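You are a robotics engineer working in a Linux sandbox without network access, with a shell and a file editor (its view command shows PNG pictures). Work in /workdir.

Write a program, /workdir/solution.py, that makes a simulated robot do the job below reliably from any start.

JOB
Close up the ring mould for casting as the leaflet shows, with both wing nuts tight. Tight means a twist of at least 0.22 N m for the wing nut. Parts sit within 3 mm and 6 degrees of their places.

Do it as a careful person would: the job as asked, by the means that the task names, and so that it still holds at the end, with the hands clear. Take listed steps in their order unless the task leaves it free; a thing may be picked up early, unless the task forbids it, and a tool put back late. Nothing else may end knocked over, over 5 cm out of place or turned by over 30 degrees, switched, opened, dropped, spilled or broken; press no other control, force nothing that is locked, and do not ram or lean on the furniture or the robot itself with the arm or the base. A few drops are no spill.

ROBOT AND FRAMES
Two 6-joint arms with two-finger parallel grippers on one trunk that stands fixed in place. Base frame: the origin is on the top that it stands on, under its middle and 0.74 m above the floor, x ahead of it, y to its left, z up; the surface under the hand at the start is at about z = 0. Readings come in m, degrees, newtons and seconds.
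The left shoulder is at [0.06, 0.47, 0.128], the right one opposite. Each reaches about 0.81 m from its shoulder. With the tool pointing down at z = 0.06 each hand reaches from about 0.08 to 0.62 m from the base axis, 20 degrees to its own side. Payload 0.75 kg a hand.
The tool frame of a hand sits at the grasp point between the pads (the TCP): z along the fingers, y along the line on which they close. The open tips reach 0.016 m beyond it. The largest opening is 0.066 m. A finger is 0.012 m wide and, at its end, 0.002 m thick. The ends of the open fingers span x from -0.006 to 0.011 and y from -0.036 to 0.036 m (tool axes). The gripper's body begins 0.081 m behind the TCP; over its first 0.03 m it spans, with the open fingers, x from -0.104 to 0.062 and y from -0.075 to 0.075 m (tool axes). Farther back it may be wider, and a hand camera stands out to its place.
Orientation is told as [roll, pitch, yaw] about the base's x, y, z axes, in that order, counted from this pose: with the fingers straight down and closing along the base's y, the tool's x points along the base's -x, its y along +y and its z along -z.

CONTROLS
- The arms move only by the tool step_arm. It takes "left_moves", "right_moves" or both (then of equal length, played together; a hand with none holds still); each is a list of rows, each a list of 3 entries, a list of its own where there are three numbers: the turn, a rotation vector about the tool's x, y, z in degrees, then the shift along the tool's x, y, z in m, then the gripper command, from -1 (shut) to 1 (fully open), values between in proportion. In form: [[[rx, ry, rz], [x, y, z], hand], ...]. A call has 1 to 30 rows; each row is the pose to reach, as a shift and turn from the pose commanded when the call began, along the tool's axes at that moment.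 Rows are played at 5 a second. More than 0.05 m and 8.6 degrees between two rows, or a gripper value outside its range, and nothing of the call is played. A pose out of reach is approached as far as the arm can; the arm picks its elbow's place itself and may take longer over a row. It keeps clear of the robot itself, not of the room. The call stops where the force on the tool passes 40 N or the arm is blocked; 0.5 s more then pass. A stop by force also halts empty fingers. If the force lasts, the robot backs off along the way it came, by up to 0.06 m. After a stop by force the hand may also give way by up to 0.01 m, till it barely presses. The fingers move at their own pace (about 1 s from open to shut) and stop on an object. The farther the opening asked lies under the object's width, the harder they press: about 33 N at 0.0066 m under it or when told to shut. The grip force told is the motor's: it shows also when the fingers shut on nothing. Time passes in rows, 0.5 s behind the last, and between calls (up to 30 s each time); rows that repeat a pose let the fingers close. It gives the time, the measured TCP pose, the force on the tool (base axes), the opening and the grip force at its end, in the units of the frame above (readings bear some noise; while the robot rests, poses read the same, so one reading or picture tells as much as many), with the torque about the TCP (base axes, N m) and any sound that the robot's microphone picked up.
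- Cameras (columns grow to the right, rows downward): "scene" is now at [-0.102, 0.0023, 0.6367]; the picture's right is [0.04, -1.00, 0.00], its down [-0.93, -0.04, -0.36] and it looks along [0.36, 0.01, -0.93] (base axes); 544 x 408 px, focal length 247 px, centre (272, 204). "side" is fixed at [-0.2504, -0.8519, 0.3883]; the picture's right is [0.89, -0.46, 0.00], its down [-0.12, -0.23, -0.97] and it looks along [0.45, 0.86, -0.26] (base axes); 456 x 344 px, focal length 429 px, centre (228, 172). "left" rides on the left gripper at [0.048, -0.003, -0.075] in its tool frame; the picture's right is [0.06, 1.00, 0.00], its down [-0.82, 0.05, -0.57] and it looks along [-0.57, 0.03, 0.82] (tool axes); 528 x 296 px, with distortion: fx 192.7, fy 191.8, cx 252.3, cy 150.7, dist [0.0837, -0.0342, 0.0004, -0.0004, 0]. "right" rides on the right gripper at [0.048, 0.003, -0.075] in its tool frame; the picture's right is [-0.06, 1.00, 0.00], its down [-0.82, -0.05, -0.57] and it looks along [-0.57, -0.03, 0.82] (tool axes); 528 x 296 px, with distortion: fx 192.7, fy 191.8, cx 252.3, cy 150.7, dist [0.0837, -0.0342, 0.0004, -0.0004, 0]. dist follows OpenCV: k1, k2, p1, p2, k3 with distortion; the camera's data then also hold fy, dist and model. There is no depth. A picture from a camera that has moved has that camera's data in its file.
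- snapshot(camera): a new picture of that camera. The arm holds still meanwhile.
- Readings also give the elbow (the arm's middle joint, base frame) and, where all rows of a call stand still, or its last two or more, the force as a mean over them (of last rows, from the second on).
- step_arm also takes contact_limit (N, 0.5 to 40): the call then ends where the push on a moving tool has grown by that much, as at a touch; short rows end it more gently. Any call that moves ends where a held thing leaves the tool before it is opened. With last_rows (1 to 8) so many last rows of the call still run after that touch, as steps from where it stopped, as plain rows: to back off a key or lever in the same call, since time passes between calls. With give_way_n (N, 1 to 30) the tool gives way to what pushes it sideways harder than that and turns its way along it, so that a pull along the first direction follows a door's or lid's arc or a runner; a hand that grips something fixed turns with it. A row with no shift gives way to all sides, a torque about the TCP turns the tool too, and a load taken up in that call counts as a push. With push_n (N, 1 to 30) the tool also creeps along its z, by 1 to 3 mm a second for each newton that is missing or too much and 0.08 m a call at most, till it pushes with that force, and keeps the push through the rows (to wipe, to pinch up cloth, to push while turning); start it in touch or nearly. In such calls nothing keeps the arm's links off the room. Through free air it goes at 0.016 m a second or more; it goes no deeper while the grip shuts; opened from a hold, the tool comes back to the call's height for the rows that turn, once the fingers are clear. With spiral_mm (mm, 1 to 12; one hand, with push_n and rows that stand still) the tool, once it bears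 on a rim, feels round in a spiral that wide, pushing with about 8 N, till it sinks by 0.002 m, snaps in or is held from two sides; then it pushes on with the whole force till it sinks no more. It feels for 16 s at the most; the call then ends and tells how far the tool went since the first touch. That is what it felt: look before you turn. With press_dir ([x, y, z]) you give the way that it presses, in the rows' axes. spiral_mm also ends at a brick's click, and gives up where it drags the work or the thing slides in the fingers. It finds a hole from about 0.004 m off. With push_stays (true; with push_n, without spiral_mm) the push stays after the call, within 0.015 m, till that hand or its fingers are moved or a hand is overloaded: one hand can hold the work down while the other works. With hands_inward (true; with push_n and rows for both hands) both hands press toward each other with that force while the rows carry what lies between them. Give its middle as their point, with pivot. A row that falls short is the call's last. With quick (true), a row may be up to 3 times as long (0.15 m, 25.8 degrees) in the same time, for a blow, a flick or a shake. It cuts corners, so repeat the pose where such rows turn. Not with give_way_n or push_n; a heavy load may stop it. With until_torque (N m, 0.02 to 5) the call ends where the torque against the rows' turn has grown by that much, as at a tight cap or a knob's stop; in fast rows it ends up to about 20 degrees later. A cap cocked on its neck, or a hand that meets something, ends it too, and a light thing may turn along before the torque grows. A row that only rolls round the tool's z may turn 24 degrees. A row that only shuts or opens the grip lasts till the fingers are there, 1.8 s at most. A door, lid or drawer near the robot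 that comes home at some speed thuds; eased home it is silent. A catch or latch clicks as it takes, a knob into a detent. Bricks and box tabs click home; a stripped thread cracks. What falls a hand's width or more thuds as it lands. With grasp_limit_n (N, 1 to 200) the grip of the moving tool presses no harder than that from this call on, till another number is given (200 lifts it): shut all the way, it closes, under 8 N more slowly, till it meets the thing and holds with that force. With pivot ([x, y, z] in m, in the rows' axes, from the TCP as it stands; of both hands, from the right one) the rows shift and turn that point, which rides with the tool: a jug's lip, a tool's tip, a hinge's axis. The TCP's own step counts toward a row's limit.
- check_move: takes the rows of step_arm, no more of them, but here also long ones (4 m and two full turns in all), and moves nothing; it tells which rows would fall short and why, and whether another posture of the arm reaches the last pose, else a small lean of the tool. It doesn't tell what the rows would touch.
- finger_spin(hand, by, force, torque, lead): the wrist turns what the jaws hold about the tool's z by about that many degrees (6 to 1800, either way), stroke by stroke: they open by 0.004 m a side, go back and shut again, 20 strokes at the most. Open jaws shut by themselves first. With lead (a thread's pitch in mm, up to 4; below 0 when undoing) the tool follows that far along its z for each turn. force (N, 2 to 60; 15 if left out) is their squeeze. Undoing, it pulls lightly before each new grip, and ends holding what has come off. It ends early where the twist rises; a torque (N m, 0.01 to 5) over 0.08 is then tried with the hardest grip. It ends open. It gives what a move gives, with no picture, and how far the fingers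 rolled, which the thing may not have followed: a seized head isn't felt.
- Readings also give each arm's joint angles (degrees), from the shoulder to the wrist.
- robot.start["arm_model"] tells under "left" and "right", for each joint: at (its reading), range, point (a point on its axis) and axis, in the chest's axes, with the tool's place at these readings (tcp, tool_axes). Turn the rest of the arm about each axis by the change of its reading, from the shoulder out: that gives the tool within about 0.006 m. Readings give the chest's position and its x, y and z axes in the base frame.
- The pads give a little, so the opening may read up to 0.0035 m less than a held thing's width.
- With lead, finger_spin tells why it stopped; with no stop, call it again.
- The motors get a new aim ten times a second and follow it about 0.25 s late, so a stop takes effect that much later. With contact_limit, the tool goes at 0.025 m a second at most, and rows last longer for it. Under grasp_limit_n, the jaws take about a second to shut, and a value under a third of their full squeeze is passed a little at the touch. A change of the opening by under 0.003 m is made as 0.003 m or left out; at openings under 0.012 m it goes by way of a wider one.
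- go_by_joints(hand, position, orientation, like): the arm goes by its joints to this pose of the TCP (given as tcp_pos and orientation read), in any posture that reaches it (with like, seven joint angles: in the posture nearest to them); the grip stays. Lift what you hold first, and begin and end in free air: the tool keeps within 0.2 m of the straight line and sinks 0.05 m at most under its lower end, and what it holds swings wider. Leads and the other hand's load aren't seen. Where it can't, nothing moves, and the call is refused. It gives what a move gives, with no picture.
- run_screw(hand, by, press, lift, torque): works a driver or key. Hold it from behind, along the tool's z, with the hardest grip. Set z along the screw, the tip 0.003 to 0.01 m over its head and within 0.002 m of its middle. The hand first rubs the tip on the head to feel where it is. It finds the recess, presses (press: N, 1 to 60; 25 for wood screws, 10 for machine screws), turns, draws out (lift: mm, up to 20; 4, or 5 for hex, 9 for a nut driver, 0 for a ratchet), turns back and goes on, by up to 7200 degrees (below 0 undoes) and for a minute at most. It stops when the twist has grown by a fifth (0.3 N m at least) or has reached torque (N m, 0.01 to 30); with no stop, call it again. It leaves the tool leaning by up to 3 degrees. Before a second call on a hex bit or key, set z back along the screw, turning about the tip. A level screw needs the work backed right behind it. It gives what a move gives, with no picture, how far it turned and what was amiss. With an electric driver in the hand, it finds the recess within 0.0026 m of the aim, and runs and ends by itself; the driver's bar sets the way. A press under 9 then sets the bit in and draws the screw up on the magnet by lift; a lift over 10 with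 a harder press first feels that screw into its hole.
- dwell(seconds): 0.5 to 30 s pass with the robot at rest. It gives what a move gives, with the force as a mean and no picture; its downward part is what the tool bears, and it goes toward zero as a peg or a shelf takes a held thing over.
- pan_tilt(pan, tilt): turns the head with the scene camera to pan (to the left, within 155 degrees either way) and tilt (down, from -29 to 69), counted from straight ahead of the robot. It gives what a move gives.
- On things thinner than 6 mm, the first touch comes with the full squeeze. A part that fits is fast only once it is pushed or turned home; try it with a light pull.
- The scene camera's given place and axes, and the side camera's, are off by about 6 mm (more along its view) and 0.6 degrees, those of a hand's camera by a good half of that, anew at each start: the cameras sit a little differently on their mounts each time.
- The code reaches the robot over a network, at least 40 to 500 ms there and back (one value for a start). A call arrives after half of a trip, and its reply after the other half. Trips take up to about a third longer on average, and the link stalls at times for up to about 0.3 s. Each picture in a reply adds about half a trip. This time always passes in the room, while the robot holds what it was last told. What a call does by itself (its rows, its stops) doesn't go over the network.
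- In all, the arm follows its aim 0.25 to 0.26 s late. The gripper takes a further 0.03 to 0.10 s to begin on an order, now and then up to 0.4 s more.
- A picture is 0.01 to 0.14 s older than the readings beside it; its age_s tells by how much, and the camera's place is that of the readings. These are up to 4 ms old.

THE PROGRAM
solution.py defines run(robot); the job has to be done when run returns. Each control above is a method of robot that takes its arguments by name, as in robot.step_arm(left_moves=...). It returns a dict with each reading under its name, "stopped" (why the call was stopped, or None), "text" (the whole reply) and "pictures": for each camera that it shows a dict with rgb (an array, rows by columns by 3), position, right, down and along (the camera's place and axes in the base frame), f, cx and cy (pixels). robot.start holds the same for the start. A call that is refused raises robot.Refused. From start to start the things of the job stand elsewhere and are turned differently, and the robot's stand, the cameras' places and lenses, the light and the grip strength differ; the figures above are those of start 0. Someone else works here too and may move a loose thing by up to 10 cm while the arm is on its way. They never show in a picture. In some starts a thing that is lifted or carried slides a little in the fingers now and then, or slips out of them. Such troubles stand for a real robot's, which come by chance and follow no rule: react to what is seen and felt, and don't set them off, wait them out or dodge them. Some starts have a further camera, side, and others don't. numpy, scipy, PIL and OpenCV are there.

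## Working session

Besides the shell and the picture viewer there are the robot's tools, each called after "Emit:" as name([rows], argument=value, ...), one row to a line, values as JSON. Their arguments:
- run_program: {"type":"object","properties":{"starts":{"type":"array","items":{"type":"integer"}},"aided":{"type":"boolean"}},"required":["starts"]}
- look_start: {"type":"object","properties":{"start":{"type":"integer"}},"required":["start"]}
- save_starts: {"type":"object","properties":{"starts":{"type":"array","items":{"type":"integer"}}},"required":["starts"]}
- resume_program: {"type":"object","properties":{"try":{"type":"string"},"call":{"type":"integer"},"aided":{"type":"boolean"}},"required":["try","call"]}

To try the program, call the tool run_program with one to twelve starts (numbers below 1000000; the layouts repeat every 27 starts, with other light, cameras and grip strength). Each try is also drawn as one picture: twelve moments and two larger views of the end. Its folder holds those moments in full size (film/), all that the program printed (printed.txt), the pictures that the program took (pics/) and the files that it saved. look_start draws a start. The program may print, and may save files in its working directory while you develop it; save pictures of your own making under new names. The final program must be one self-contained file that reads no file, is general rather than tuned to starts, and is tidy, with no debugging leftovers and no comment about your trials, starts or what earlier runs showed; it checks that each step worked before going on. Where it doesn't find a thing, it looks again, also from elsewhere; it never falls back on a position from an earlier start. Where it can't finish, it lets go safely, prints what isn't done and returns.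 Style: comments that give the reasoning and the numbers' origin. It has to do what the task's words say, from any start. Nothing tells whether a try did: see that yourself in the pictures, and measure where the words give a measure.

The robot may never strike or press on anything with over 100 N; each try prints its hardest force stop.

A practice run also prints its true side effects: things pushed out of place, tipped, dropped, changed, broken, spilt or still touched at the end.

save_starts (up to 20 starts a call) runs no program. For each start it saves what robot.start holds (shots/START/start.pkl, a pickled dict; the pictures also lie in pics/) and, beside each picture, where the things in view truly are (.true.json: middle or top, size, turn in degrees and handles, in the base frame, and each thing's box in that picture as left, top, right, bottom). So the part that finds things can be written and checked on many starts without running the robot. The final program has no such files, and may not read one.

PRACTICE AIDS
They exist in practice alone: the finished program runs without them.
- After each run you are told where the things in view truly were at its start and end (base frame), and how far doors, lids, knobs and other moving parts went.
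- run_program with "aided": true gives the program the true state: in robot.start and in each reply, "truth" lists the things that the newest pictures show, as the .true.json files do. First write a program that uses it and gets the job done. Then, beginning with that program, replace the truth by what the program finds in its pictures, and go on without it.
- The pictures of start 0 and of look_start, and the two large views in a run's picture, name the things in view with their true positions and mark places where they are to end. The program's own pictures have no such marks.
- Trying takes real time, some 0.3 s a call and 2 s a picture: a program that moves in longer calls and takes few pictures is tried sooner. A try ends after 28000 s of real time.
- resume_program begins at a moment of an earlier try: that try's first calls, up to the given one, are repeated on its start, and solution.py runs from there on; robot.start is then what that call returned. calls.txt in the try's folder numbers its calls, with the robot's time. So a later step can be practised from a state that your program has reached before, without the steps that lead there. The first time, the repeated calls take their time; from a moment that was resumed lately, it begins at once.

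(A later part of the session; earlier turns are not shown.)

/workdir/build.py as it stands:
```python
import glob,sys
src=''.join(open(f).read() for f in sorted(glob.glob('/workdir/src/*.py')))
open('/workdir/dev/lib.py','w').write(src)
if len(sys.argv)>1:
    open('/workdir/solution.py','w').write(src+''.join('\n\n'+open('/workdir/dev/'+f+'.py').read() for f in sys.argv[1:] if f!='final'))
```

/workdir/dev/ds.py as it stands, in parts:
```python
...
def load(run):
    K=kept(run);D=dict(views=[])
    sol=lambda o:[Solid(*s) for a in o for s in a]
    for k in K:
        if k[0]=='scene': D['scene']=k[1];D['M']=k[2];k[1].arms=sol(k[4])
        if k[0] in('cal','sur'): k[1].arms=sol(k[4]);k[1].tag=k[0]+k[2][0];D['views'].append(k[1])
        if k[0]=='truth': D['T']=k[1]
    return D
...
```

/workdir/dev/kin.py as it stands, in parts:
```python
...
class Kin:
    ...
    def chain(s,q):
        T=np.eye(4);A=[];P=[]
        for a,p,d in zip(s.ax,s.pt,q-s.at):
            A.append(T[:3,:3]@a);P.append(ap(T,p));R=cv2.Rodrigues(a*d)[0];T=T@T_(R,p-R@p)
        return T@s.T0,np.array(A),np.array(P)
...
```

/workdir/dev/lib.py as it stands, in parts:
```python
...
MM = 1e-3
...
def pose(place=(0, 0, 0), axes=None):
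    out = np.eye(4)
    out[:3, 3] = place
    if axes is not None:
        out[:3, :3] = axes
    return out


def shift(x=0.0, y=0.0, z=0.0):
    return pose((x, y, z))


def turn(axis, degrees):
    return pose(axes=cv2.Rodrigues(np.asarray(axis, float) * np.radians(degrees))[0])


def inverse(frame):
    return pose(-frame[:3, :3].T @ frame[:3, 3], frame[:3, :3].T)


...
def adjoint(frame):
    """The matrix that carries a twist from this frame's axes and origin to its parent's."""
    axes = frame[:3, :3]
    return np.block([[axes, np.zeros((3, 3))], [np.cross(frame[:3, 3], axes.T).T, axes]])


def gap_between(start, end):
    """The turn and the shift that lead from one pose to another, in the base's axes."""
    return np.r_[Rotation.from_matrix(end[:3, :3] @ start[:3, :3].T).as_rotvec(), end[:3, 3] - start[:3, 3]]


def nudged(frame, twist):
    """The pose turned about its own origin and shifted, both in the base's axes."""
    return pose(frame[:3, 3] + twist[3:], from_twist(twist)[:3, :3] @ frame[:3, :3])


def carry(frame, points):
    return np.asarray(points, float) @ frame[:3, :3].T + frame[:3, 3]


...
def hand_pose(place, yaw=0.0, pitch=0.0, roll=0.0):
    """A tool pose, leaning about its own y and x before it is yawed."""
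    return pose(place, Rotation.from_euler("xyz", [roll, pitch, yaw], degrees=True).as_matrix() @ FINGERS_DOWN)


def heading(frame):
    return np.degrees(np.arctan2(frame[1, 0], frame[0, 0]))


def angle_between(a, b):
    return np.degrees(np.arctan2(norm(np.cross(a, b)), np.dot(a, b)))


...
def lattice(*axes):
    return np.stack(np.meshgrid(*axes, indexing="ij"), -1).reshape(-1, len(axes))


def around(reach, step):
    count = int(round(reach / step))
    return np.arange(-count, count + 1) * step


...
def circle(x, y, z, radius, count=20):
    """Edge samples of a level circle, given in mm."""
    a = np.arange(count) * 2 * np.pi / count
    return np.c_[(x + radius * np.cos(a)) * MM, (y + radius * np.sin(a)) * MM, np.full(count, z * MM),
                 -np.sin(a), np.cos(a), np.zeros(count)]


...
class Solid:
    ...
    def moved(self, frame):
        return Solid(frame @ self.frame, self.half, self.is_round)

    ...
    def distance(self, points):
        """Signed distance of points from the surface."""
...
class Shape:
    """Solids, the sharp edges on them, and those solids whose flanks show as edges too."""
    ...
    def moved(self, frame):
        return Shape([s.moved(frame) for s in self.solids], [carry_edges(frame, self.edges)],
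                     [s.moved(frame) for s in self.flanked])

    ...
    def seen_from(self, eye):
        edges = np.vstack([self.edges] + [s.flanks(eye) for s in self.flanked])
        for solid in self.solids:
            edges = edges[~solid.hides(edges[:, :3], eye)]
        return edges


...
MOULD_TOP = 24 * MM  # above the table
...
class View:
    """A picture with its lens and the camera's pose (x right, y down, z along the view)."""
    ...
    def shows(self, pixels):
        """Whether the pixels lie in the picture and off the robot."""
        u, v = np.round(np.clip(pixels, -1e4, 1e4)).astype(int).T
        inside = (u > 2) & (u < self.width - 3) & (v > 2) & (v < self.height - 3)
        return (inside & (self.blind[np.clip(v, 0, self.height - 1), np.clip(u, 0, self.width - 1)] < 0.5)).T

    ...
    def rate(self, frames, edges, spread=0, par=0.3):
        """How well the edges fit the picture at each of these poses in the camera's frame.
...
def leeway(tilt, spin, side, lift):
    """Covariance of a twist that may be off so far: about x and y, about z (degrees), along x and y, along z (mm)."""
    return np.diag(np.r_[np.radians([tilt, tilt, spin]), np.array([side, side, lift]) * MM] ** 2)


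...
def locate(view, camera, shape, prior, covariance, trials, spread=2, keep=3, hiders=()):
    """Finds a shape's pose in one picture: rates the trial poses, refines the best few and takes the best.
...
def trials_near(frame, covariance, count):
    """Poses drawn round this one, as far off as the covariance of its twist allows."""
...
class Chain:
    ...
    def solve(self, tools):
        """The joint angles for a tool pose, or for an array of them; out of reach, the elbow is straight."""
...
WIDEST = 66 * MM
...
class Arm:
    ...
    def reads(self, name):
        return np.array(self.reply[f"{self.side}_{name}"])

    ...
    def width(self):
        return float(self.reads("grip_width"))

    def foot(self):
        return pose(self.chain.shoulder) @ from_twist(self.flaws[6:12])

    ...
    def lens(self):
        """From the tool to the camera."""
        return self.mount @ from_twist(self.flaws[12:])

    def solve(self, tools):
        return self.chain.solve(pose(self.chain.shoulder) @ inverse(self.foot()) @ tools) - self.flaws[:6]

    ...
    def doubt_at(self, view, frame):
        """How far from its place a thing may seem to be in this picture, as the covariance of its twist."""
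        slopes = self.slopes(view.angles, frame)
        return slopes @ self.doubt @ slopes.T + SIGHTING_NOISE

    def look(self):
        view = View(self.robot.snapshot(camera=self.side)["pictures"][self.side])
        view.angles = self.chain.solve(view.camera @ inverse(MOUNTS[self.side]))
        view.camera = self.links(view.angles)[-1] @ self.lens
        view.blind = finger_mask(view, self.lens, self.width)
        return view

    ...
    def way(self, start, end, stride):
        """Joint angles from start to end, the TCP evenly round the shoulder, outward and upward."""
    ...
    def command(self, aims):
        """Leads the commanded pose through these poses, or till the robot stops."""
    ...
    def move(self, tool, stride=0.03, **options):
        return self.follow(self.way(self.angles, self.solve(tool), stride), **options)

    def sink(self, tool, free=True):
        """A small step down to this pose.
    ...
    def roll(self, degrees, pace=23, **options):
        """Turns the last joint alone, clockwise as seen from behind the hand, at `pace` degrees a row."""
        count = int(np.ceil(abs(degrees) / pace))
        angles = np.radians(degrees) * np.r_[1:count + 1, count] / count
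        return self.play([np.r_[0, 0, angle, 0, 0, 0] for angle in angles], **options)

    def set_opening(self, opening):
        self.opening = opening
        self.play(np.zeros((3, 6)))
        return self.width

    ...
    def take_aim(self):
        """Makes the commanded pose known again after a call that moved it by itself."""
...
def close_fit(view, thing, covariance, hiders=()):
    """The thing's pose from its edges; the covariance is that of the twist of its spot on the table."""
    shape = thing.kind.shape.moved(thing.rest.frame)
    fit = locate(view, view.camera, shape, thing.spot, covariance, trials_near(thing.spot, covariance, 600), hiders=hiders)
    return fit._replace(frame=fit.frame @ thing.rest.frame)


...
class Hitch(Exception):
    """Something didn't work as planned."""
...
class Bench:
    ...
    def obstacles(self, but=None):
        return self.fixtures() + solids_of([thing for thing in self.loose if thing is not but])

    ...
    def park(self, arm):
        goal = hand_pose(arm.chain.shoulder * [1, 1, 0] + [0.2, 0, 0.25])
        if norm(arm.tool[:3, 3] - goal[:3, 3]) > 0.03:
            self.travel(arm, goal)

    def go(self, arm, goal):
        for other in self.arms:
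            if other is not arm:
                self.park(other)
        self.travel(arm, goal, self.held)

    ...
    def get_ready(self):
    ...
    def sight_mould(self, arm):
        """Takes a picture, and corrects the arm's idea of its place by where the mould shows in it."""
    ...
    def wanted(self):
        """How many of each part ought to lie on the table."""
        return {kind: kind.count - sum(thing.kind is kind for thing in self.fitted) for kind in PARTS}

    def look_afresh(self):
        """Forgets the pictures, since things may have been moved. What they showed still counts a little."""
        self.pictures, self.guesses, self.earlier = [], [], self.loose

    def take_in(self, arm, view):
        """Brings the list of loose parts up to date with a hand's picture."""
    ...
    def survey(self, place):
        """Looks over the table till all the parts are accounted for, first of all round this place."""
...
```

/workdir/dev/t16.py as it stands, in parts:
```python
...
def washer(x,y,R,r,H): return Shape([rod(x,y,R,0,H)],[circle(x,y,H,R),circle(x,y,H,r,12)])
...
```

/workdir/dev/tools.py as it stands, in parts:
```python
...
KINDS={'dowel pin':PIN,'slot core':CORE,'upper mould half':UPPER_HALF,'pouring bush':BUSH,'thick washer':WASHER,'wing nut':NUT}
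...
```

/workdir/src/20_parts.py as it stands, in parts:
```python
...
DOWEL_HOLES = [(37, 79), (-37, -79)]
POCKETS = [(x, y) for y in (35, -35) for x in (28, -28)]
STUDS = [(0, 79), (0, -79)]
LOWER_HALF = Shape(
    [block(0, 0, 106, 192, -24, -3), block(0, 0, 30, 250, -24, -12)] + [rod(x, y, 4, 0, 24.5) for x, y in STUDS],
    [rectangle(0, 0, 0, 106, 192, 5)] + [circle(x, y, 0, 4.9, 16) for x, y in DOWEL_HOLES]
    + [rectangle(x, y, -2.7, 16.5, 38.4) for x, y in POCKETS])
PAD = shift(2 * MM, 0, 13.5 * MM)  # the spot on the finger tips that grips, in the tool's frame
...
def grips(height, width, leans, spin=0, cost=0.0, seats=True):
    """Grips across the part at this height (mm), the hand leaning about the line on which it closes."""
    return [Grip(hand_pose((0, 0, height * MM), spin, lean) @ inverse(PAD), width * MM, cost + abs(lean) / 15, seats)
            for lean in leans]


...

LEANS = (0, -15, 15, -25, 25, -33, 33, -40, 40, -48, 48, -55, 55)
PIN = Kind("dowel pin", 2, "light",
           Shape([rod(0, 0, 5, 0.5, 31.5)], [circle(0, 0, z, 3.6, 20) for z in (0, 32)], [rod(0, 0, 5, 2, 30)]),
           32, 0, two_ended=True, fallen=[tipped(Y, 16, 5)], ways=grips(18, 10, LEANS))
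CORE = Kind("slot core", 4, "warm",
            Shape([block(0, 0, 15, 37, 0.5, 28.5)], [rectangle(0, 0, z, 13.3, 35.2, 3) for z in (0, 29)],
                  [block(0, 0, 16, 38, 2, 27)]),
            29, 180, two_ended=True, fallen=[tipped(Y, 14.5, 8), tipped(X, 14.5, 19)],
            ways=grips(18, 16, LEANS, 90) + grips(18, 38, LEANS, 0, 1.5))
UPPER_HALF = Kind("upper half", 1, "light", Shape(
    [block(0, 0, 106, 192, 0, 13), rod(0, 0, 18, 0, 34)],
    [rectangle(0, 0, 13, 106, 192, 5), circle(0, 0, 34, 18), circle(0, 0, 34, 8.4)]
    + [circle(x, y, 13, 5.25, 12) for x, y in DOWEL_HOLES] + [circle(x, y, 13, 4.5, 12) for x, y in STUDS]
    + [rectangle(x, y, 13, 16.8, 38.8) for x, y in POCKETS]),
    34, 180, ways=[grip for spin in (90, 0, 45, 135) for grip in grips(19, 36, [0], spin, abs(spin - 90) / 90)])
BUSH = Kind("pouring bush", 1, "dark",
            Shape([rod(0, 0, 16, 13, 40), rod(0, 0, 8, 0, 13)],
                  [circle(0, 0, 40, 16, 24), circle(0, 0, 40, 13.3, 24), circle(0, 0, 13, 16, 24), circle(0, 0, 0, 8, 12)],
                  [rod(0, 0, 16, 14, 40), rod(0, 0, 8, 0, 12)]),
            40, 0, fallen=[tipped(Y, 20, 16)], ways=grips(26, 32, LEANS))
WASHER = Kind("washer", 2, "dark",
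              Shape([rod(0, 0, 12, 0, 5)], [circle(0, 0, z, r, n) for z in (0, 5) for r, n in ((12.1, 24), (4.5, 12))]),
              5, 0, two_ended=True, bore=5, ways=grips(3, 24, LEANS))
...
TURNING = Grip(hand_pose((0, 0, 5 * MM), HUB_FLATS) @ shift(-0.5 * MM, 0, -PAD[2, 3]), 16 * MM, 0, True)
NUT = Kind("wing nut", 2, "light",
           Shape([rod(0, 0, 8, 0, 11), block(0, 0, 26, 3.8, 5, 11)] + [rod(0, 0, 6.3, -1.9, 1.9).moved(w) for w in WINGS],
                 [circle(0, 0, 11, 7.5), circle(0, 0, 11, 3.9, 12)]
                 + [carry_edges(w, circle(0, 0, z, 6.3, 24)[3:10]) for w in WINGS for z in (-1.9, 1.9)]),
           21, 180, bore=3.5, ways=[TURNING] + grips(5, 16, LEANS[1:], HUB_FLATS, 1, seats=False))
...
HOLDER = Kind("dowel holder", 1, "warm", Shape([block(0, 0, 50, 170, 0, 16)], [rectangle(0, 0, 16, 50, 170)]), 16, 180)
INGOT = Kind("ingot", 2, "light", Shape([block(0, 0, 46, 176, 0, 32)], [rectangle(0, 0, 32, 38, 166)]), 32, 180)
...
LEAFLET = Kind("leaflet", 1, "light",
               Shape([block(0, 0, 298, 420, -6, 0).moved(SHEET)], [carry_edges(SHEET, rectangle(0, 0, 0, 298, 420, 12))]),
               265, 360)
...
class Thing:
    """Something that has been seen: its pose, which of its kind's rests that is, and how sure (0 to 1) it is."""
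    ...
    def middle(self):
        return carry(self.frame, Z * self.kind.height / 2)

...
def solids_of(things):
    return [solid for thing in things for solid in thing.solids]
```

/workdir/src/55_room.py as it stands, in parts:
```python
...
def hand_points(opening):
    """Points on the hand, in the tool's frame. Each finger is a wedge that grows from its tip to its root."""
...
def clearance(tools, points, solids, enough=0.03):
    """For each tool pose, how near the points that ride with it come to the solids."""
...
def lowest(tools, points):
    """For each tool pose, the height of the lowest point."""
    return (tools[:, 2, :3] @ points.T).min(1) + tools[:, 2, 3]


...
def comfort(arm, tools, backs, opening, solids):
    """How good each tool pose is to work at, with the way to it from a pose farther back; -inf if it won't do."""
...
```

```bash
cd /workdir; cp src/80_job.py dev/old_80_job.txt; cat > src/75_planning.py <<'E'


# ---------------------------------------------------------------- which hand takes what, and how


class Seat(NamedTuple):
    frame: np.ndarray  # of the part when it is home
    depth: float  # how far above that it meets the seat's rim; 0 for a place on the table


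class Plan(NamedTuple):
    mark: float
    arm: Arm
    grip: Grip
    opening: float
    thing: Thing
    like: np.ndarray  # which of the thing's like poses the grip is counted in
    seat: Seat


BACK = shift(z=-45 * MM)  # from a grip to where the hand looks at it; the tips then clear the tallest part
HOVER = 15 * MM  # a carried part halts so far above its seat's rim
RELEASE = 8 * MM  # the fingers open by so much to let go
SPOTS = lattice(np.arange(0.02, 0.37, 0.02), around(0.34, 0.02))  # where a part may be put down


def off_the_table(tools):
    """The tool poses, raised by up to 2 mm where the finger tips would scrape the table."""
    raised = np.array(tools)
    raised[:, 2, 3] += np.clip(0.5 * MM - lowest(raised, hand_points(10 * MM)), 0, 2 * MM)
    return raised


def best_seat(arm, hold, width, seats, solids):
    """The seat at which a hand that holds a part so has the most room, and its mark."""
    tools = np.array([shift(z=2 * MM) @ seat.frame @ inverse(hold) for seat in seats])
    lifts = np.array([shift(z=seat.depth + HOVER) for seat in seats])
    marks = comfort(arm, tools, lifts @ tools, width + RELEASE, solids)
    return seats[marks.argmax()], marks.max()


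class Planner(Bench):
    """Chooses the arm and the grip that suit both the place where a part lies and the one where it goes."""

    def plan(self, things, seats):
        """The arm, the grip, the thing and the seat that leave the most room, or None."""
        kind, best = things[0].kind, None
        around_seats = self.obstacles(things[0] if len(things) == 1 else None)
        for grip, arm in itertools.product([grip for grip in kind.grips if grip.seats or not seats[0].depth], self.arms):
            if best and best.mark > -4.5 - grip.cost:  # no pair of poses is more comfortable than that
                break
            seat, seat_mark = best_seat(arm, inverse(grip.tool), grip.width, seats, around_seats)
            if seat_mark == -np.inf:
                continue
            # Fingers that open wide forgive more, but need more room.
            for thing, (play, cost) in itertools.product(things, ((14 * MM, 0), (8 * MM, 2))):
                tools = off_the_table(thing.frame @ kind.likes @ grip.tool)
                picks = comfort(arm, tools, tools @ BACK, grip.width + play, self.obstacles(thing))
                mark = picks.max() + seat_mark - grip.cost - cost
                if mark > (best.mark if best else -np.inf):
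                    best = Plan(mark, arm, grip, grip.width + play, thing, kind.likes[picks.argmax()], seat)
        return best

    def free_spots(self, kind, but=None):
        """Places on the table that have room for such a part and for the fingers, the best first."""
        spots = np.array([shift(x, y) for x, y in SPOTS])
        room = clearance(spots, np.zeros((1, 3)), self.obstacles(but), 1.0) - kind.rests[0].size / 2
        # More than 45 mm is of no use; near the mould both arms reach best.
        marks = np.minimum(room, 0.045) - 0.1 * norm(SPOTS - self.mould[:2, 3], axis=1)
        chosen = []
        for index in np.argsort(-marks):
            if room[index] > 0.02 and all(norm(spots[index] - other) > 0.05 for other in chosen):
                chosen.append(spots[index])
        return chosen[:12]

    def places(self, kind, spot, rest):
        """The ways to turn a part that has this rest at a spot on the table."""
        return [Seat(spot @ turn(Z, yaw) @ rest.frame, 0) for yaw in range(0, 360, 30)]

    def stopover(self, thing, seats):
        """A plan that puts the thing down where a hand can take it on to a seat, or None."""
        kind = thing.kind
        for rest, spot in itertools.product(dict.fromkeys([kind.rests[0], thing.rest]), self.free_spots(kind, thing)):
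            places = self.places(kind, spot, rest)
            while places and (plan := self.plan([thing], places)):
                if self.plan([Thing(kind, plan.seat.frame, rest)], seats):
                    return plan
                places = [place for place in places if place is not plan.seat]
        return None

    def clearing(self, thing):
        """A plan that takes away a neighbour that crowds the thing, or None."""
        for other in sorted(self.loose, key=lambda other: norm(other.middle - thing.middle)):
            gap = min(solid.distance(thing.middle) for solid in other.solids)
            spots = [spot for spot in self.free_spots(other.kind) if norm(spot[:3, 3] - thing.middle) > 0.12]
            if other is not thing and gap < 0.07 and spots:
                if plan := self.plan([other], [place for spot in spots[:4] for place in self.places(other.kind, spot, other.rest)]):
                    return plan
        return None

    def choose(self, kind, seats):
        """The next move that brings a part of this kind nearer to one of these seats."""
        things = [thing for thing in self.loose if thing.kind is kind]
        if not things:
            raise Hitch(f"no {kind.name} was found")
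        spun = [seat._replace(frame=seat.frame @ spin) for seat in seats for spin in kind.spins]
        plans = itertools.chain([self.plan(things, spun)], (self.stopover(thing, spun) for thing in things),
                                map(self.clearing, things))
        plan = next(filter(None, plans), None)
        if plan is None:
            raise Hitch(f"no hand can take a {kind.name} to its seat")
        return plan
E
cat > src/80_job.py <<'E'


# ---------------------------------------------------------------- taking parts to their seats


class Step(NamedTuple):
    kind: Kind
    places: list  # on the mould (mm)
    rim: float  # the height of the part's foot above the lower half's top face as it meets the seat (mm)
    home: float  # and when it is home
    proof: float  # a close picture's score lies above this with the part in the seat, and below it without


# The leaflet's order. A nut counts as home when it stands on the first turn of its thread.
STEPS = [Step(PIN, DOWEL_HOLES, 0, -12, 0.42), Step(CORE, POCKETS, -2.7, -12, 0.85), Step(UPPER_HALF, [(0, 0)], 24.5, 0, 0.85),
         Step(BUSH, [(0, 0)], 34, 20, 0.85), Step(WASHER, STUDS, 24.5, 13, 0.85), Step(NUT, STUDS, 26.5, 24, 0.6)]
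STEP_OF = {step.kind: step for step in STEPS}

STUD_TOP = Shape([], [circle(0, 0, 24.6, 2.95, 24)])  # the flat end inside its chamfer
# The seats' chamfers catch a part from 1 to 1.5 mm off, so these aims cover twice that.
AIMS = [shift(x * MM, y * MM) for x, y in ((0, 0), (0, 0), (1.3, 0), (-1.3, 0), (0, 1.3), (0, -1.3))]


class Fitter(Planner):
    """Picks parts up and puts them down, and checks each move by its readings and pictures."""

    def __init__(self, robot):
        super().__init__(robot)
        self.last_place = np.zeros(3)  # where to look first for something that is missing
        self.carrier = None  # the arm that holds `held`

    # ---- picking up

    def find_again(self, arm, thing):
        """The thing as a close picture shows it, which also shows whether its neighbours are still the same."""
        view = arm.look()
        self.look_afresh()
        self.take_in(arm, view)
        again = [other for other in self.loose if other.rest is thing.rest and norm(other.middle - thing.middle) < 0.01]
        if again:
            doubt = leeway(0.05, 4 if len(thing.rest.yaws) > 1 else 0.01, 3, 0.3) + arm.doubt_at(view, thing.spot)
            fit = close_fit(view, again[0], doubt, self.obstacles(again[0]))
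            if fit.share > 0.4:
                # Of the poses that look the same, the one that the plan was made for.
                again[0].frame = min(fit.frame @ thing.kind.likes, key=lambda f: norm(gap_between(thing.frame, f)[:3]))
                return again[0]
            self.loose.remove(again[0])
        raise Hitch(f"the {thing.kind.name} isn't where it was")

    def reach_in(self, arm, tool):
        """Brings the open fingers to their grip in short steps, and tells whether nothing stood in their way."""
        for back in (30, 22, 14, 7, 0):
            goal = tool @ shift(z=-back * MM)
            stopped = arm.move(goal, 0.006, rest=1)
            if stopped or (goal[:3, 3] - arm.tool[:3, 3]) @ tool[:3, 2] > 4 * MM:
                return False
        return True

    def pick(self, plan):
        arm, kind = plan.arm, plan.thing.kind
        self.last_place = plan.thing.middle
        arm.opening = plan.opening
        self.go(arm, plan.thing.frame @ plan.like @ plan.grip.tool @ BACK)
        thing = self.find_again(arm, plan.thing)
        # The picture shows where the thing is; that it lies level is better known than seen.
        spot = thing.frame @ plan.like
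        lying = plan.thing.frame @ plan.like
        level = nudged(lying, gap_between(lying, spot) * [0, 0, 1, 1, 1, 0])
        tools = off_the_table([level @ plan.grip.tool])
        if comfort(arm, tools, tools @ BACK, plan.opening, self.obstacles(thing))[0] == -np.inf:
            raise Hitch(f"there is no room for the fingers at the {kind.name}")
        tool = spot @ inverse(level) @ tools[0]
        # The pads give, so that the opening reads up to 3.5 mm less than the part's width.
        gripped = self.reach_in(arm, tool) and -4 * MM < arm.set_opening(0) - plan.grip.width < 2 * MM
        self.loose.remove(thing)
        self.look_afresh()
        if not gripped:
            arm.set_opening(plan.opening)
            arm.move(tool @ BACK, 0.01)
            raise Hitch(f"the fingers missed the {kind.name}")
        # The fingers have pushed the part to their middle.
        hold = inverse(arm.tool) @ spot
        hold[1, 3] -= carry(hold @ plan.grip.tool, PAD[:3, 3])[1]
        self.held, self.carrier = Thing(kind, hold), arm
        arm.move(shift(z=0.04) @ arm.tool, 0.01)
        self.check_hold(arm)

    def check_hold(self, arm):
        """Fingers that are told to shut close on nothing once the part has left them."""
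        if arm.reply["stopped"]:
            arm.take_aim()
            arm.set_opening(0)
        if arm.width < 3 * MM:
            kind, self.held, self.last_place = self.held.kind, None, arm.tool[:3, 3]
            raise Hitch(f"the {kind.name} slipped out of the fingers")

    def measure_hold(self, arm, view):
        """Corrects the held part's pose in the hand: its weight may have drawn it down, or its seat pushed it up."""
        kind, hold = self.held.kind, self.held.frame
        slides = np.arange(-12, 10.1, 0.25) * MM
        holds = inverse(arm.tool) @ np.array([shift(z=slide) for slide in slides]) @ arm.tool @ hold
        edges = kind.shape.seen_from(carry(inverse(hold), arm.lens[:3, 3]))
        # Chamfers give a second edge beside the true one, so a long slide has to fit clearly better.
        hold = holds[np.argmax(view.rate(inverse(arm.lens) @ holds, edges) - 0.05 * (np.abs(slides) > 2 * MM))]
        if kind is UPPER_HALF:  # it is long enough to show how it is turned, too
            across = adjoint(inverse(hold) @ PAD)
            doubt = across @ np.diag(np.r_[np.radians([0.7, 1.5, 0.7]), np.array([0.7, 0.3, 0.7]) * MM] ** 2) @ across.T
            hold = locate(view, arm.lens, kind.shape, hold, doubt, trials_near(hold, doubt, 200)).frame
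        self.held.frame = hold

    # ---- putting down

    def above(self, seat, height):
        """The tool's pose that has the held part so high above its seat."""
        return shift(z=height) @ seat.frame @ inverse(self.held.frame)

    def offset(self, arm, seat):
        """From the seat to the held part's foot."""
        return (arm.tool @ self.held.frame)[:3, 3] - seat.frame[:3, 3]

    def aim_at_stud(self, arm, seat):
        """The seat moved to where the stud shows. The upper half, which the arm goes by now, has play on its pins."""
        self.go(arm, self.above(seat, seat.depth + 0.05))
        view = self.sight_mould(arm)
        stud = pose([*seat.frame[:2, 3], self.mould[2, 3]])
        trials = [shift(x, y) @ stud for x, y in lattice(*[around(1.2 * MM, 0.2 * MM)] * 2)]
        fit = locate(view, view.camera, STUD_TOP, stud, leeway(0.01, 0.01, 0.6, 0.01), trials, spread=1,
                     hiders=[solid.moved(arm.tool) for solid in self.held.solids])
        gap = fit.frame[:2, 3] - stud[:2, 3]
        return seat._replace(frame=shift(*gap) @ seat.frame) if fit.share > 0.55 and norm(gap) < 1.6 * MM else seat

    def line_up(self, arm, seat):
        """Brings the part down to just above the rim. The joints trail the same in steps of the same way."""
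        for attempt in range(3):
            for height in (HOVER / MM, 9, 5, 2)[not attempt:]:
                arm.move(self.above(seat, seat.depth + height * MM), 0.004, rest=1)
            if norm(self.offset(arm, seat)[:2]) < 0.8 * MM:
                return

    def lower(self, arm, seat):
        """Lets the part sink in small steps, and tells whether it got home.

        The arm is a spring of about 2 N a mm, and parts slide in the fingers from 10 N on: so the
        command never gets more than 4.5 mm ahead. The picture shows a slide that happened all the same.
        """
        for height in np.linspace(seat.depth, -1.5 * MM, int(seat.depth / (2 * MM)) + 2):
            arm.sink(self.above(seat, height), free=False)
            self.check_hold(arm)
            if self.offset(arm, seat)[2] - height > 2.5 * MM:
                break
        self.measure_hold(arm, arm.look())
        return self.offset(arm, seat)[2] < 3 * MM

    def insert(self, arm, seat):
        """Gets the held part home, aiming a little to each side in turn if the rim stops it. Returns its place."""
        for aim in AIMS:
            self.check_hold(arm)
            self.measure_hold(arm, self.sight_mould(arm))
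            aimed = seat._replace(frame=aim @ seat.frame)
            self.line_up(arm, aimed)
            if self.lower(arm, aimed) and (self.held.kind is not NUT or self.start_thread(arm, aimed)):
                return seat._replace(frame=pose(seat.frame[:3, 3], turn(Z, heading(arm.tool @ self.held.frame))[:3, :3]))
            arm.move(self.above(seat, seat.depth + HOVER), 0.004, free=False)
        raise Hitch(f"the {self.held.kind.name} doesn't go into its seat")

    def start_thread(self, arm, seat):
        """Gives the nut half a turn, and tells whether the thread then holds it against a light pull."""
        arm.roll(180, until_torque=0.3)
        rolled = arm.tool
        arm.move(shift(z=5 * MM) @ rolled, free=False)
        self.check_hold(arm)
        self.measure_hold(arm, arm.look())
        holds = self.offset(arm, seat)[2] < 2 * MM
        if holds:
            arm.move(rolled, free=False)
        return holds

    def let_go(self, arm):
        arm.move(arm.tool, rest=1, free=False)  # takes the strain out of the arm, which would jerk the part
        arm.set_opening(min(arm.width + RELEASE, WIDEST))
        self.held = None
        arm.move(arm.tool @ BACK, 0.008)

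    def fit(self, arm, seat):
        """Puts the held part into its seat on the mould."""
        kind = self.held.kind
        if kind is WASHER:
            seat = self.aim_at_stud(arm, seat)
        if kind is NUT:  # any turn will do for it, so the wrist takes the one from which it can roll on
            spin = heading(rolled_to(arm, self.above(seat, 0), STROKE[0]) @ self.held.frame)
            seat = seat._replace(frame=pose(seat.frame[:3, 3]) @ turn(Z, spin))
        self.go(arm, self.above(seat, seat.depth + HOVER))
        home = self.insert(arm, seat)
        self.let_go(arm)
        self.last_place = seat.frame[:3, 3]
        self.fitted.append(Thing(kind, home.frame if kind is NUT else seat.frame))
        if not self.check_seat(arm, self.fitted[-1]):
            self.fitted.pop()
            raise Hitch(f"the {kind.name} doesn't show in its seat")

    def set_down(self, arm, seat):
        """Puts the held part on the table."""
        kind = self.held.kind
        self.go(arm, self.above(seat, HOVER))
        self.check_hold(arm)
        self.measure_hold(arm, arm.look())
        self.line_up(arm, seat)
        self.lower(arm, seat)
        self.let_go(arm)
        rest = min(kind.rests, key=lambda rest: abs(abs(rest.frame[2, :3] @ seat.frame[2, :3]) - 1))
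        self.loose.append(Thing(kind, seat.frame, rest))
        self.look_afresh()

    def fit_of(self, arm, thing, doubt):
        """How a fitted part shows in a new picture."""
        view = self.sight_mould(arm)
        hiders = LOWER_HALF.moved(self.mould).solids + solids_of([other for other in self.fitted if other is not thing])
        return locate(view, view.camera, thing.kind.shape, thing.frame, doubt, trials_near(thing.frame, doubt, 200),
                      spread=1, hiders=hiders)

    def check_seat(self, arm, thing):
        """Whether the part shows in its seat, if need be from another side."""
        for spin in (0, 70, -70):
            if spin:
                arm.opening = WIDEST
                self.go(arm, rolled_to(arm, hand_pose(thing.middle + 0.07 * Z), spin))
            fit = self.fit_of(arm, thing, leeway(0.5, 4 if thing.kind is NUT else 1, 0.5, 0.7))
            if fit.share + fit.mark > STEP_OF[thing.kind].proof:
                return True
        return False
E
cat > src/85_nuts.py <<'E'


# ---------------------------------------------------------------- the whole job

PITCH = 1.25 * MM  # M8
NUT_DOWN = 17.5 * MM  # the height of a tight nut's foot above the lower half's top face
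SNUG = 0.15  # N m; a free nut takes next to none, and the wrist's friction reads as 0.05
TIGHT = 0.5  # N m as read: twice what is asked, since the reading is noisy; the fingers are pried open from 0.75
CLEAR_OF_WINGS = 52 * MM  # the wings span 41 mm


class Job(Fitter):
    """Works through the leaflet."""

    def __init__(self, robot):
        super().__init__(robot)
        self.tight = []

    def open_seats(self, step):
        seats = [Seat(self.mould @ shift(x * MM, y * MM, step.home * MM), (step.rim - step.home) * MM) for x, y in step.places]
        for thing in self.fitted:
            here = [norm(thing.frame[:2, 3] - seat.frame[:2, 3]) < 0.01 for seat in seats]
            if thing.kind is step.kind:
                seats = [seat for seat, taken in zip(seats, here) if not taken]
            elif thing.kind is WASHER:  # it has shown where its stud is
                seats = [seat._replace(frame=pose([*thing.frame[:2, 3], seat.frame[2, 3]])) if under else seat
                         for seat, under in zip(seats, here)]
        return seats

    def do(self, step):
        """One step of the leaflet. After a hitch the part is looked for and taken anew."""
        trouble = None
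        for _ in range(2 * step.kind.count + 8):
            try:
                self.free_hand()
                self.survey(self.last_place)
                plan = self.choose(step.kind, self.open_seats(step))
                self.pick(plan)
                (self.fit if plan.seat.depth else self.set_down)(plan.arm, plan.seat)
            except Hitch as hitch:
                trouble = hitch
            if not self.open_seats(step):
                return
        raise trouble or Hitch(f"no hand got a {step.kind.name} to its seat")

    def free_hand(self):
        """If a hitch has left a part in the fingers, puts it down on the table."""
        if not self.held:
            return
        arm, kind = self.carrier, self.held.kind
        self.check_hold(arm)
        for rest in kind.rests:
            places = [place for spot in self.free_spots(kind)[:6] for place in self.places(kind, spot, rest)]
            place, mark = best_seat(arm, self.held.frame, arm.width, places, self.obstacles()) if places else (None, -np.inf)
            if mark > -np.inf:
                return self.set_down(arm, place)
        raise Hitch(f"there is no place to put the {kind.name} down")

    # ---- the wing nuts

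    def turning_pose(self, arm, nut):
        """The tool on the nut's axis and across the flats of its hub, in the wrist's roll that leaves most of a stroke."""
        tools = [nut.frame @ spin @ pose(TURNING.tool[2, 3] * Z, TURNING.tool[:3, :3]) for spin in NUT.spins]
        return min(tools, key=lambda tool: abs(np.degrees(arm.solve(tool)[5]) - STROKE[0] - 40))

    def take_nut(self, arm, nut):
        """Looks how the nut stands on its stud, and puts the open fingers round it."""
        arm.opening = 30 * MM
        self.go(arm, self.turning_pose(arm, nut) @ BACK)
        fit = self.fit_of(arm, nut, leeway(0.3, 10, 0.3, 1))
        if fit.share + fit.mark < STEP_OF[NUT].proof:
            raise Hitch("a wing nut doesn't show on its stud")
        nut.frame = pose([*nut.frame[:2, 3], fit.frame[2, 3]]) @ turn(Z, heading(fit.frame))
        if not self.reach_in(arm, self.turning_pose(arm, nut)):
            arm.move(arm.tool @ BACK, 0.008)
            raise Hitch("the fingers don't get round a wing nut")

    def turn_nut(self, arm, nut, degrees, **options):
        """Rolls the wrist, and keeps track of the nut that goes with it."""
        before = arm.angles[5]
        stopped = arm.roll(degrees, **options)
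        turned = np.degrees(arm.angles[5] - before)
        nut.frame = nut.frame @ turn(Z, -turned)
        nut.frame[2, 3] = max(nut.frame[2, 3] - PITCH * turned / 360, self.mould[2, 3] + NUT_DOWN)
        return stopped

    def run_down(self, arm, nut):
        """Turns the nut in half turns till it meets the washer. The thread has five and a half turns."""
        for _ in range(16):
            if abs(arm.set_opening(0) - TURNING.width) > 3 * MM:
                return False
            height = nut.frame[2, 3]
            if self.turn_nut(arm, nut, STROKE[1] - np.degrees(arm.angles[5]), pace=15, until_torque=SNUG):
                return True
            arm.set_opening(CLEAR_OF_WINGS)
            arm.roll(STROKE[0] - STROKE[1])
            arm.command([shift(z=nut.frame[2, 3] - height) @ arm.aim])
        return False

    def draw_tight(self, arm, nut):
        """Goes on in small steps till the twist is there; it grows by about 0.02 N m a degree."""
        for _ in range(16):
            self.turn_nut(arm, nut, 4)
            if arm.reads("torque")[2] > TIGHT:
                return True
        return False

    def tighten(self, nut):
        arm = max(self.arms, key=lambda arm: arm.chain.room(arm.solve(self.turning_pose(arm, nut) @ BACK)))
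        for _ in range(4):
            try:
                self.take_nut(arm, nut)
            except Hitch:
                continue
            is_tight = self.run_down(arm, nut) and self.draw_tight(arm, nut)
            arm.set_opening(CLEAR_OF_WINGS)
            arm.move(arm.tool @ BACK, 0.008)
            arm.take_aim()
            # A nut that jams on its way down gives the same twist, but stands too high.
            fit = self.fit_of(arm, nut, leeway(0.3, 10, 0.3, 1))
            if is_tight and fit.frame[2, 3] < self.mould[2, 3] + NUT_DOWN + 2 * MM:
                self.tight.append(nut)
                return
        raise Hitch("a wing nut doesn't get tight")

    # ---- from start to end

    def work(self):
        self.get_ready()
        self.last_place = self.mould[:3, 3]
        for step in STEPS:
            self.do(step)
        for nut in self.fitted[-NUT.count:]:
            self.tighten(nut)

    def clear_away(self):
        """Leaves the hands empty and away from the work."""
        self.free_hand()
        for arm in self.arms:
            self.park(arm)

    def not_done(self):
        missing = [f"{count} x {kind.name} not fitted" for kind, count in self.wanted().items() if count]
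        return missing + [f"{NUT.count - len(self.tight)} x wing nut not tight"] * (len(self.tight) < NUT.count)
E
cat > src/90_run.py <<'E'


def run(robot):
    job = Job(robot)
    for stage in (job.work, job.clear_away):
        try:
            stage()
        except (Hitch, robot.Refused) as trouble:
            print(f"Stopped: {trouble}.")
    print("Not done: " + ", ".join(job.not_done()) + "." if job.not_done() else "The mould is closed and both wing nuts are tight.")
E
python3 - <<'E'
import re
p='/workdir/src/55_room.py';s=open(p).read()
s+='''

def rolled_to(arm, tool, degrees):
    """The tool's pose, rolled about its own z till the last joint stands at this angle."""
    return tool @ turn(Z, degrees - np.degrees(arm.solve(tool)[5]))
'''
open(p,'w').write(s)
p='/workdir/src/80_job.py';s=open(p).read()
s=s.replace('''STUD_TOP = Shape''','''STROKE = (-90, 90)  # the last joint's angles before and after half a turn of a nut
STUD_TOP = Shape''')
open(p,'w').write(s)
p='/workdir/src/20_parts.py';s=open(p).read()
s=s.replace('''LEANS = (0, -15, 15, -25, 25, -33, 33, -40, 40, -48, 48, -55, 55)
''','''LEANS = (0, -15, 15, -25, 25, -33, 33, -40, 40, -48, 48, -55, 55)
ACROSS = (-70, 70, -90, 90)  # for a part that lies on its side, to move it where it can be taken by its end
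''')
s=s.replace("ways=grips(18, 10, LEANS))","ways=grips(18, 10, LEANS) + grips(16, 10, ACROSS, seats=False))")
s=s.replace("ways=grips(18, 16, LEANS, 90) + grips(18, 38, LEANS, 0, 1.5))","ways=grips(18, 16, LEANS, 90) + grips(18, 38, LEANS, 0, 1.5)\n            + grips(14.5, 16, ACROSS, 90, seats=False) + grips(14.5, 38, ACROSS, seats=False))")
s=s.replace("ways=grips(26, 32, LEANS))","ways=grips(26, 32, LEANS) + grips(26, 32, ACROSS, seats=False))")
open(p,'w').write(s)
E
python3 build.py
cat > dev/t50.py <<'E'
# offline: does a plan exist for every part in all layouts?
from tools import *
import json,time,lib
class R:
    pass
def truth(s):
    T={}
    for f in glob.glob(f'shots/{s}/pics/*.true.json'):
        for t in json.load(open(f))['things']: T[(t['name'],tuple(t['centre']))]=t
    return list(T.values())
def world(s):
    r=R();r.start=pickle.load(open(f'shots/{s}/start.pkl','rb'));j=Job(r)
    T=truth(s)
    for t in T:
        c=t['centre'];k=KINDS.get(t['name'])
        if k:
            if t['tilt']>45:
                rest=k.rests[1];fr=shift(*c[:2])@turn(Z,t['yaw']+LY)@rest.frame
            else: rest=None;fr=shift(*c[:2])@turn(Z,t['yaw']-(90 if k in(CORE,UPPER_HALF) else 0))
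            j.loose.append(Thing(k,fr,rest))
        elif t['name']=='dowel holder': j.others.append(Thing(HOLDER,shift(*c[:2])@turn(Z,t['yaw']-90)))
        elif 'ingot' in t['name']: j.others.append(Thing(INGOT,shift(*c[:2])@turn(Z,t['yaw']-90)))
        elif 'leaflet' in t['name']: j.others.append(Thing(LEAFLET,shift(*c[:2])))
    return j,T
LY=0
if __name__=='__main__':
  for s in (7,4,20,21):
    j,T=world(s);print(s,[t for t in T if t['tilt']>20 or 'leaf' in t['name']]);print(sorted(t['name'] for t in T))
E
python3 dev/t50.py; ls runs | tail -30; cat dev/t26.py | head -20
```

```text
7 [{'name': 'dowel pin', 'centre': [0.069, -0.026, 0.005], 'size': [0.01, 0.01, 0.032], 'yaw': -89.0, 'tilt': 90, 'foot_top_z': [-0.001, 0.011]}, {'name': 'mould leaflet', 'centre': [0.465, -0.085, 0.133], 'size': [0.42, 0.193, 0.265], 'yaw': -94.0, 'tilt': 0, 'foot_top_z': [0.0, 0.265], 'box': [4, 100, 357, 364]}]
['aluminium ingot', 'aluminium ingot', 'dowel holder', 'dowel pin', 'mould leaflet', 'pouring bush', 'slot core', 'slot core', 'slot core', 'slot core', 'thick washer', 'thick washer', 'upper mould half', 'wing nut', 'wing nut']
4 [{'name': 'pouring bush', 'centre': [0.246, 0.135, 0.016], 'size': [0.032, 0.032, 0.04], 'yaw': 12.0, 'tilt': 90, 'foot_top_z': [0.0, 0.033], 'box': [326, 17, 367, 52]}, {'name': 'mould leaflet', 'centre': [0.45, 0.018, 0.133], 'size': [0.42, 0.193, 0.265], 'yaw': -89.0, 'tilt': 0, 'foot_top_z': [0.0, 0.265], 'box': [51, 107, 439, 360]}]
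['aluminium ingot', 'aluminium ingot', 'dowel holder', 'dowel pin', 'dowel pin', 'mould leaflet', 'pouring bush', 'slot core', 'slot core', 'slot core', 'slot core', 'thick washer', 'thick washer', 'upper mould half', 'wing nut', 'wing nut']
20 [{'name': 'pouring bush', 'centre': [0.085, 0.288, 0.016], 'size': [0.032, 0.032, 0.04], 'yaw': 67.0, 'tilt': 90, 'foot_top_z': [-0.006, 0.038]}, {'name': 'mould leaflet', 'centre': [0.489, -0.047, 0.133], 'size': [0.42, 0.193, 0.265], 'yaw': -90.0, 'tilt': 0, 'foot_top_z': [0.0, 0.265], 'box': [51, 117, 409, 362]}]
['dowel holder', 'dowel pin', 'dowel pin', 'mould leaflet', 'pouring bush', 'slot core', 'slot core', 'slot core', 'slot core', 'thick washer', 'thick washer', 'upper mould half', 'wing nut', 'wing nut']
21 [{'name': 'pouring bush', 'centre': [0.25, 0.213, 0.016], 'size': [0.032, 0.032, 0.04], 'yaw': 167.0, 'tilt': 90, 'foot_top_z': [-0.007, 0.039], 'box': [56, -61, 104, -31]}, {'name': 'mould leaflet', 'centre': [0.509, -0.049, 0.133], 'size': [0.42, 0.193, 0.265], 'yaw': -91.0, 'tilt': 0, 'foot_top_z': [0.0, 0.265], 'box': [-54, 62, 109, 230]}]
['aluminium ingot', 'aluminium ingot', 'dowel holder', 'dowel pin', 'dowel pin', 'mould leaflet', 'pouring bush', 'slot core', 'slot core', 'slot core', 'slot core', 'thick washer', 'thick washer', 'upper mould half', 'wing nut', 'wing nut']
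012_start1
013_start34
014_start31
014_start37
014_start40
014_start47
014_start51
015_start0
015_start1
015_start4
016_start0
016_start1
016_start10
016_start11
016_start2
016_start3
016_start5
016_start6
016_start8
016_start9
017_start0
018_start9
019_start9
020_start9
021_start9
022_start9
023_start9
024_start9
025_start9
026_start9
from t25 import *
FOOT=Shape(POST,[circle(0,0,z,r,40) for z,r in((0,50),(40,50))])
ims=[]
for run in RUNS[:int(sys.argv[1])]:
    D=load(run);world(D);v=D['scene'];o=inverse(D['W'])
    f=locate(v,v.camera,FOOT,np.eye(4),leeway(.01,.01,10,.1),[shift(x,y) for x,y in lattice(around(.03,.002),around(.03,.002))],spread=1)
    print(run,'post',f.frame[:2,3]*1e3,'true',o[:2,3]*1e3,round(f.share,2));ims.append(crop(v,[0,0,0],35,300,0.7,[over(v,FOOT,f.frame)]))
    fixed=[s.moved(f.frame) for s in POST+FEET]+[s.moved(D['M']) for s in LOWER_HALF.solids]
    t0=time.time();C=Colours(v,fixed+v.arms,1.0)
    B=best_of([t for k in OTHERS+[UPPER_HALF] for t in C.guesses(k)],{k:k.count for k in OTHERS+PARTS})
    for t in B: t.frame=close_fit(v,t,leeway(.01,3,8,.1)).frame
    big=solids_of([t for t in B if t.kind in OTHERS]);P=[];G=[];K=L=[t for t in B if t.kind is UPPER_HALF]
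    for n,v in enumerate(D['views']):
        t0=time.time();C=Colours(v,fixed+v.arms+big);P.append(C)
        new=[t for k in PARTS for t in C.guesses(k)];t1=time.time()
        G=distinct([weighed(t,P,L,0.3,0.25) for t in G+new])
        L=best_of(G+[weighed(t,P,L,t.mark,0.5) for t in K],{k:k.count for k in PARTS})
        if len(sys.argv)>2: print('  ',v.tag,'%.1f %.1fs'%(t1-t0,time.time()-t1),len(G),len(L),[desc(D,t) for t in L if not ok(D,t)])
    print('  final',len(L),[desc(D,t) for t in L]);print('  rest',[desc(D,t) for t in G if t not in L and not ok(D,t) and t.mark>0.55 and t.kind is not CORE])
mont(ims,'v/a.png',6)
```

```bash
cd /workdir; cat > dev/t51.py <<'E'
from t50 import *
import t50
def mould_of(j):
    v=View(j.robot.start['pictures']['scene']);ahead=shift(0.18,0,MOULD_TOP)
    tr=[shift(x,y)@ahead for x,y in lattice(*[around(0.1,0.004)]*2)]
    f=locate(v,v.camera,LOWER_HALF,ahead,leeway(0.01,2,50,0.1),tr,spread=1);return Wof(f.frame)@f.frame,f.share
def flow(j,s):
    out=[]
    for step in STEPS:
        for n in range(8):
            seats=j.open_seats(step)
            if not seats or not any(t.kind is step.kind for t in j.loose): break
            t0=time.time()
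            try: p=j.choose(step.kind,seats)
            except Hitch as h: out.append('!!%s %s'%(h,[np.round(t.middle[:2],3) for t in j.loose if t.kind is step.kind]));j.loose=[t for t in j.loose if t.kind is not step.kind];break
            j.loose.remove(p.thing);k=p.thing.kind
            if p.seat.depth: j.fitted.append(Thing(k,p.seat.frame))
            else:
                rest=min(k.rests,key=lambda rest: abs(abs(rest.frame[2,:3]@p.seat.frame[2,:3])-1));j.loose.append(Thing(k,p.seat.frame,rest))
            lean=angle_between(p.grip.tool[:3,2],-Z)
            if lean>1 or not p.seat.depth or p.mark<-9: out.append('%s%s %s l%.0f m%.0f %.0fs'%('' if p.seat.depth else 'VIA(%.2f %.2f->%.2f %.2f) '%(*p.thing.middle[:2],*p.seat.frame[:2,3]),k.name.split()[-1],p.arm.side[0],lean,p.mark,time.time()-t0))
    return out
if __name__=='__main__':
  for s in map(int,sys.argv[1:]):
    for ly in ((0,45,90,135,180,270) if s in(4,7,20,21) else (0,)):
        t50.LY=ly;j,T=world(s);j.mould,sh=mould_of(j)
        print(s,ly,j.mould[:2,3],len(j.loose),flow(j,s),flush=True)
E
(python3 dev/t51.py 0 1 2 3 4 5 6 7 8 9 10 11 12 > v/p1.txt 2>&1 &  python3 dev/t51.py 13 14 15 16 17 18 19 20 21 22 23 24 25 26 > v/p2.txt 2>&1; wait); cat v/p1.txt v/p2.txt
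```

```text
0 0 [0.15 0.05] 11 ['core l l15 m-8 1s', 'washer l l0 m-9 3s', 'VIA(0.04 -0.07->0.28 0.06) nut r l15 m-9 1s']
1 0 [0.2 0. ] 11 ['washer l l15 m-14 2s', 'nut r l0 m-9 0s', '!!no hand can take a wing nut to its seat [array([0.1, 0. ])]']
2 0 [0.15 0.05] 12 ['VIA(0.06 -0.32->0.28 0.06) nut r l40 m-10 1s']
3 0 [0.2 0. ] 12 ['core r l0 m-9 1s', 'washer r l0 m-10 2s']
4 0 [ 0.15 -0.05] 12 ['bush l l55 m-9 1s', 'washer l l0 m-9 4s', 'washer r l15 m-17 2s']
4 45 [ 0.15 -0.05] 12 ['bush l l55 m-9 1s', 'washer l l0 m-9 4s', 'washer r l15 m-17 2s']
4 90 [ 0.15 -0.05] 12 ['bush l l55 m-10 1s', 'washer l l0 m-9 4s', 'washer r l15 m-17 2s']
4 135 [ 0.15 -0.05] 12 ['bush l l33 m-8 1s', 'washer l l0 m-9 4s', 'washer r l15 m-17 2s']
4 180 [ 0.15 -0.05] 12 ['bush l l40 m-10 1s', 'washer l l0 m-9 4s', 'washer r l15 m-17 2s']
4 270 [ 0.15 -0.05] 12 ['bush r l40 m-8 1s', 'washer l l0 m-9 5s', 'washer r l15 m-17 2s']
5 0 [0.15 0.05] 11 ['core l l0 m-10 1s', 'washer l l0 m-12 2s', 'VIA(-0.04 -0.10->0.02 0.12) nut l l48 m-16 1s', 'nut l l0 m-10 0s']
6 0 [0.2 0. ] 11 ['VIA(0.03 -0.08->0.32 0.00) nut r l25 m-8 1s']
7 0 [ 0.15 -0.05] 11 ['!!no hand can take a dowel pin to its seat [array([ 0.07, -0.03])]', 'washer r l0 m-9 2s']
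7 45 [ 0.15 -0.05] 11 ['VIA(0.07 -0.03->0.03 -0.09) pin r l70 m-20 11s', 'pin r l55 m-13 2s', 'washer r l0 m-9 2s']
7 90 [ 0.15 -0.05] 11 ['VIA(0.07 -0.03->0.03 -0.09) pin r l70 m-14 12s', 'pin r l55 m-13 2s', 'washer r l0 m-9 2s']
7 135 [ 0.15 -0.05] 11 ['!!no hand can take a dowel pin to its seat [array([ 0.07, -0.03])]', 'washer r l0 m-9 2s']
7 180 [ 0.15 -0.05] 11 ['!!no hand can take a dowel pin to its seat [array([ 0.07, -0.03])]', 'washer r l0 m-9 2s']
7 270 [ 0.15 -0.05] 11 ['VIA(0.07 -0.03->0.03 -0.09) pin r l70 m-14 11s', 'pin r l55 m-13 2s', 'washer r l0 m-9 2s']
8 0 [0.2 0. ] 11 ['core r l15 m-7 0s', 'washer l l0 m-11 3s']
9 0 [0.2  0.05] 12 ['washer l l0 m-10 2s']
10 0 [0.2 0. ] 10 []
11 0 [0.2  0.05] 12 ['washer l l0 m-13 2s', 'VIA(0.10 -0.25->0.32 0.04) nut r l0 m-5 0s']
12 0 [0.2 0. ] 12 ['washer r l0 m-9 4s', 'washer r l0 m-9 2s']
13 0 [0.15 0.05] 12 ['core l l15 m-9 1s', 'VIA(-0.02 -0.31->0.28 0.04) nut r l0 m-5 0s']
14 0 [0.2 0. ] 11 ['bush r l15 m-6 1s']
15 0 [0.2 0. ] 12 ['washer l l0 m-10 3s']
16 0 [0.2 0. ] 12 ['washer r l0 m-10 3s', 'nut r l0 m-18 0s']
17 0 [0.15 0.05] 12 ['core l l15 m-8 1s', 'nut l l0 m-13 0s']
18 0 [0.2 0. ] 12 ['washer l l0 m-11 2s']
19 0 [0.2 0. ] 11 []
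20 0 [0.2 0. ] 12 ['core l l0 m-10 1s', 'VIA(0.09 0.29->0.31 -0.02) bush l l90 m-11 10s', 'bush l l33 m-8 0s', 'washer r l0 m-10 2s']
20 45 [0.2 0. ] 12 ['core l l0 m-10 1s', 'VIA(0.09 0.29->0.31 -0.02) bush l l90 m-11 7s', 'bush l l33 m-8 1s', 'washer r l0 m-10 2s']
20 90 [0.2 0. ] 12 ['core l l0 m-10 1s', 'bush l l48 m-9 1s', 'washer r l0 m-10 3s']
20 135 [0.2 0. ] 12 ['core l l0 m-10 1s', 'bush l l33 m-7 0s', 'washer r l0 m-10 3s']
20 180 [0.2 0. ] 12 ['core l l0 m-10 1s', 'bush l l48 m-9 1s', 'washer r l0 m-10 3s']
20 270 [0.2 0. ] 12 ['core l l0 m-10 1s', 'bush l l48 m-9 1s', 'washer r l0 m-10 2s']
21 0 [0.2  0.05] 12 ['bush l l55 m-11 1s', 'VIA(0.24 -0.09->0.32 0.04) nut r l0 m-5 0s']
21 45 [0.2  0.05] 12 ['bush l l55 m-10 1s', 'VIA(0.24 -0.09->0.32 0.04) nut r l0 m-5 0s']
21 90 [0.2  0.05] 12 ['bush l l55 m-11 1s', 'VIA(0.24 -0.09->0.32 0.04) nut r l0 m-5 0s']
21 135 [0.2  0.05] 12 ['bush l l55 m-9 1s', 'VIA(0.24 -0.09->0.32 0.04) nut r l0 m-5 0s']
21 180 [0.2  0.05] 12 ['bush l l40 m-9 1s', 'VIA(0.24 -0.09->0.32 0.04) nut r l0 m-5 0s']
21 270 [0.2  0.05] 12 ['pin l l0 m-9 2s', 'bush l l48 m-9 1s', 'VIA(0.24 -0.09->0.32 0.04) nut r l0 m-5 0s']
22 0 [0.2 0. ] 12 ['core l l15 m-8 0s', 'washer r l0 m-9 2s']
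23 0 [0.15 0.  ] 12 ['washer r l0 m-9 4s', 'washer r l0 m-10 2s']
24 0 [ 0.2  -0.05] 12 ['core l l25 m-18 1s', 'washer r l0 m-9 5s', 'washer r l0 m-10 2s']
25 0 [0.2 0. ] 12 ['bush l l15 m-6 1s', 'washer r l0 m-9 2s']
26 0 [0.15 0.05] 11 ['core l l15 m-11 1s', 'nut l l0 m-14 0s']
```

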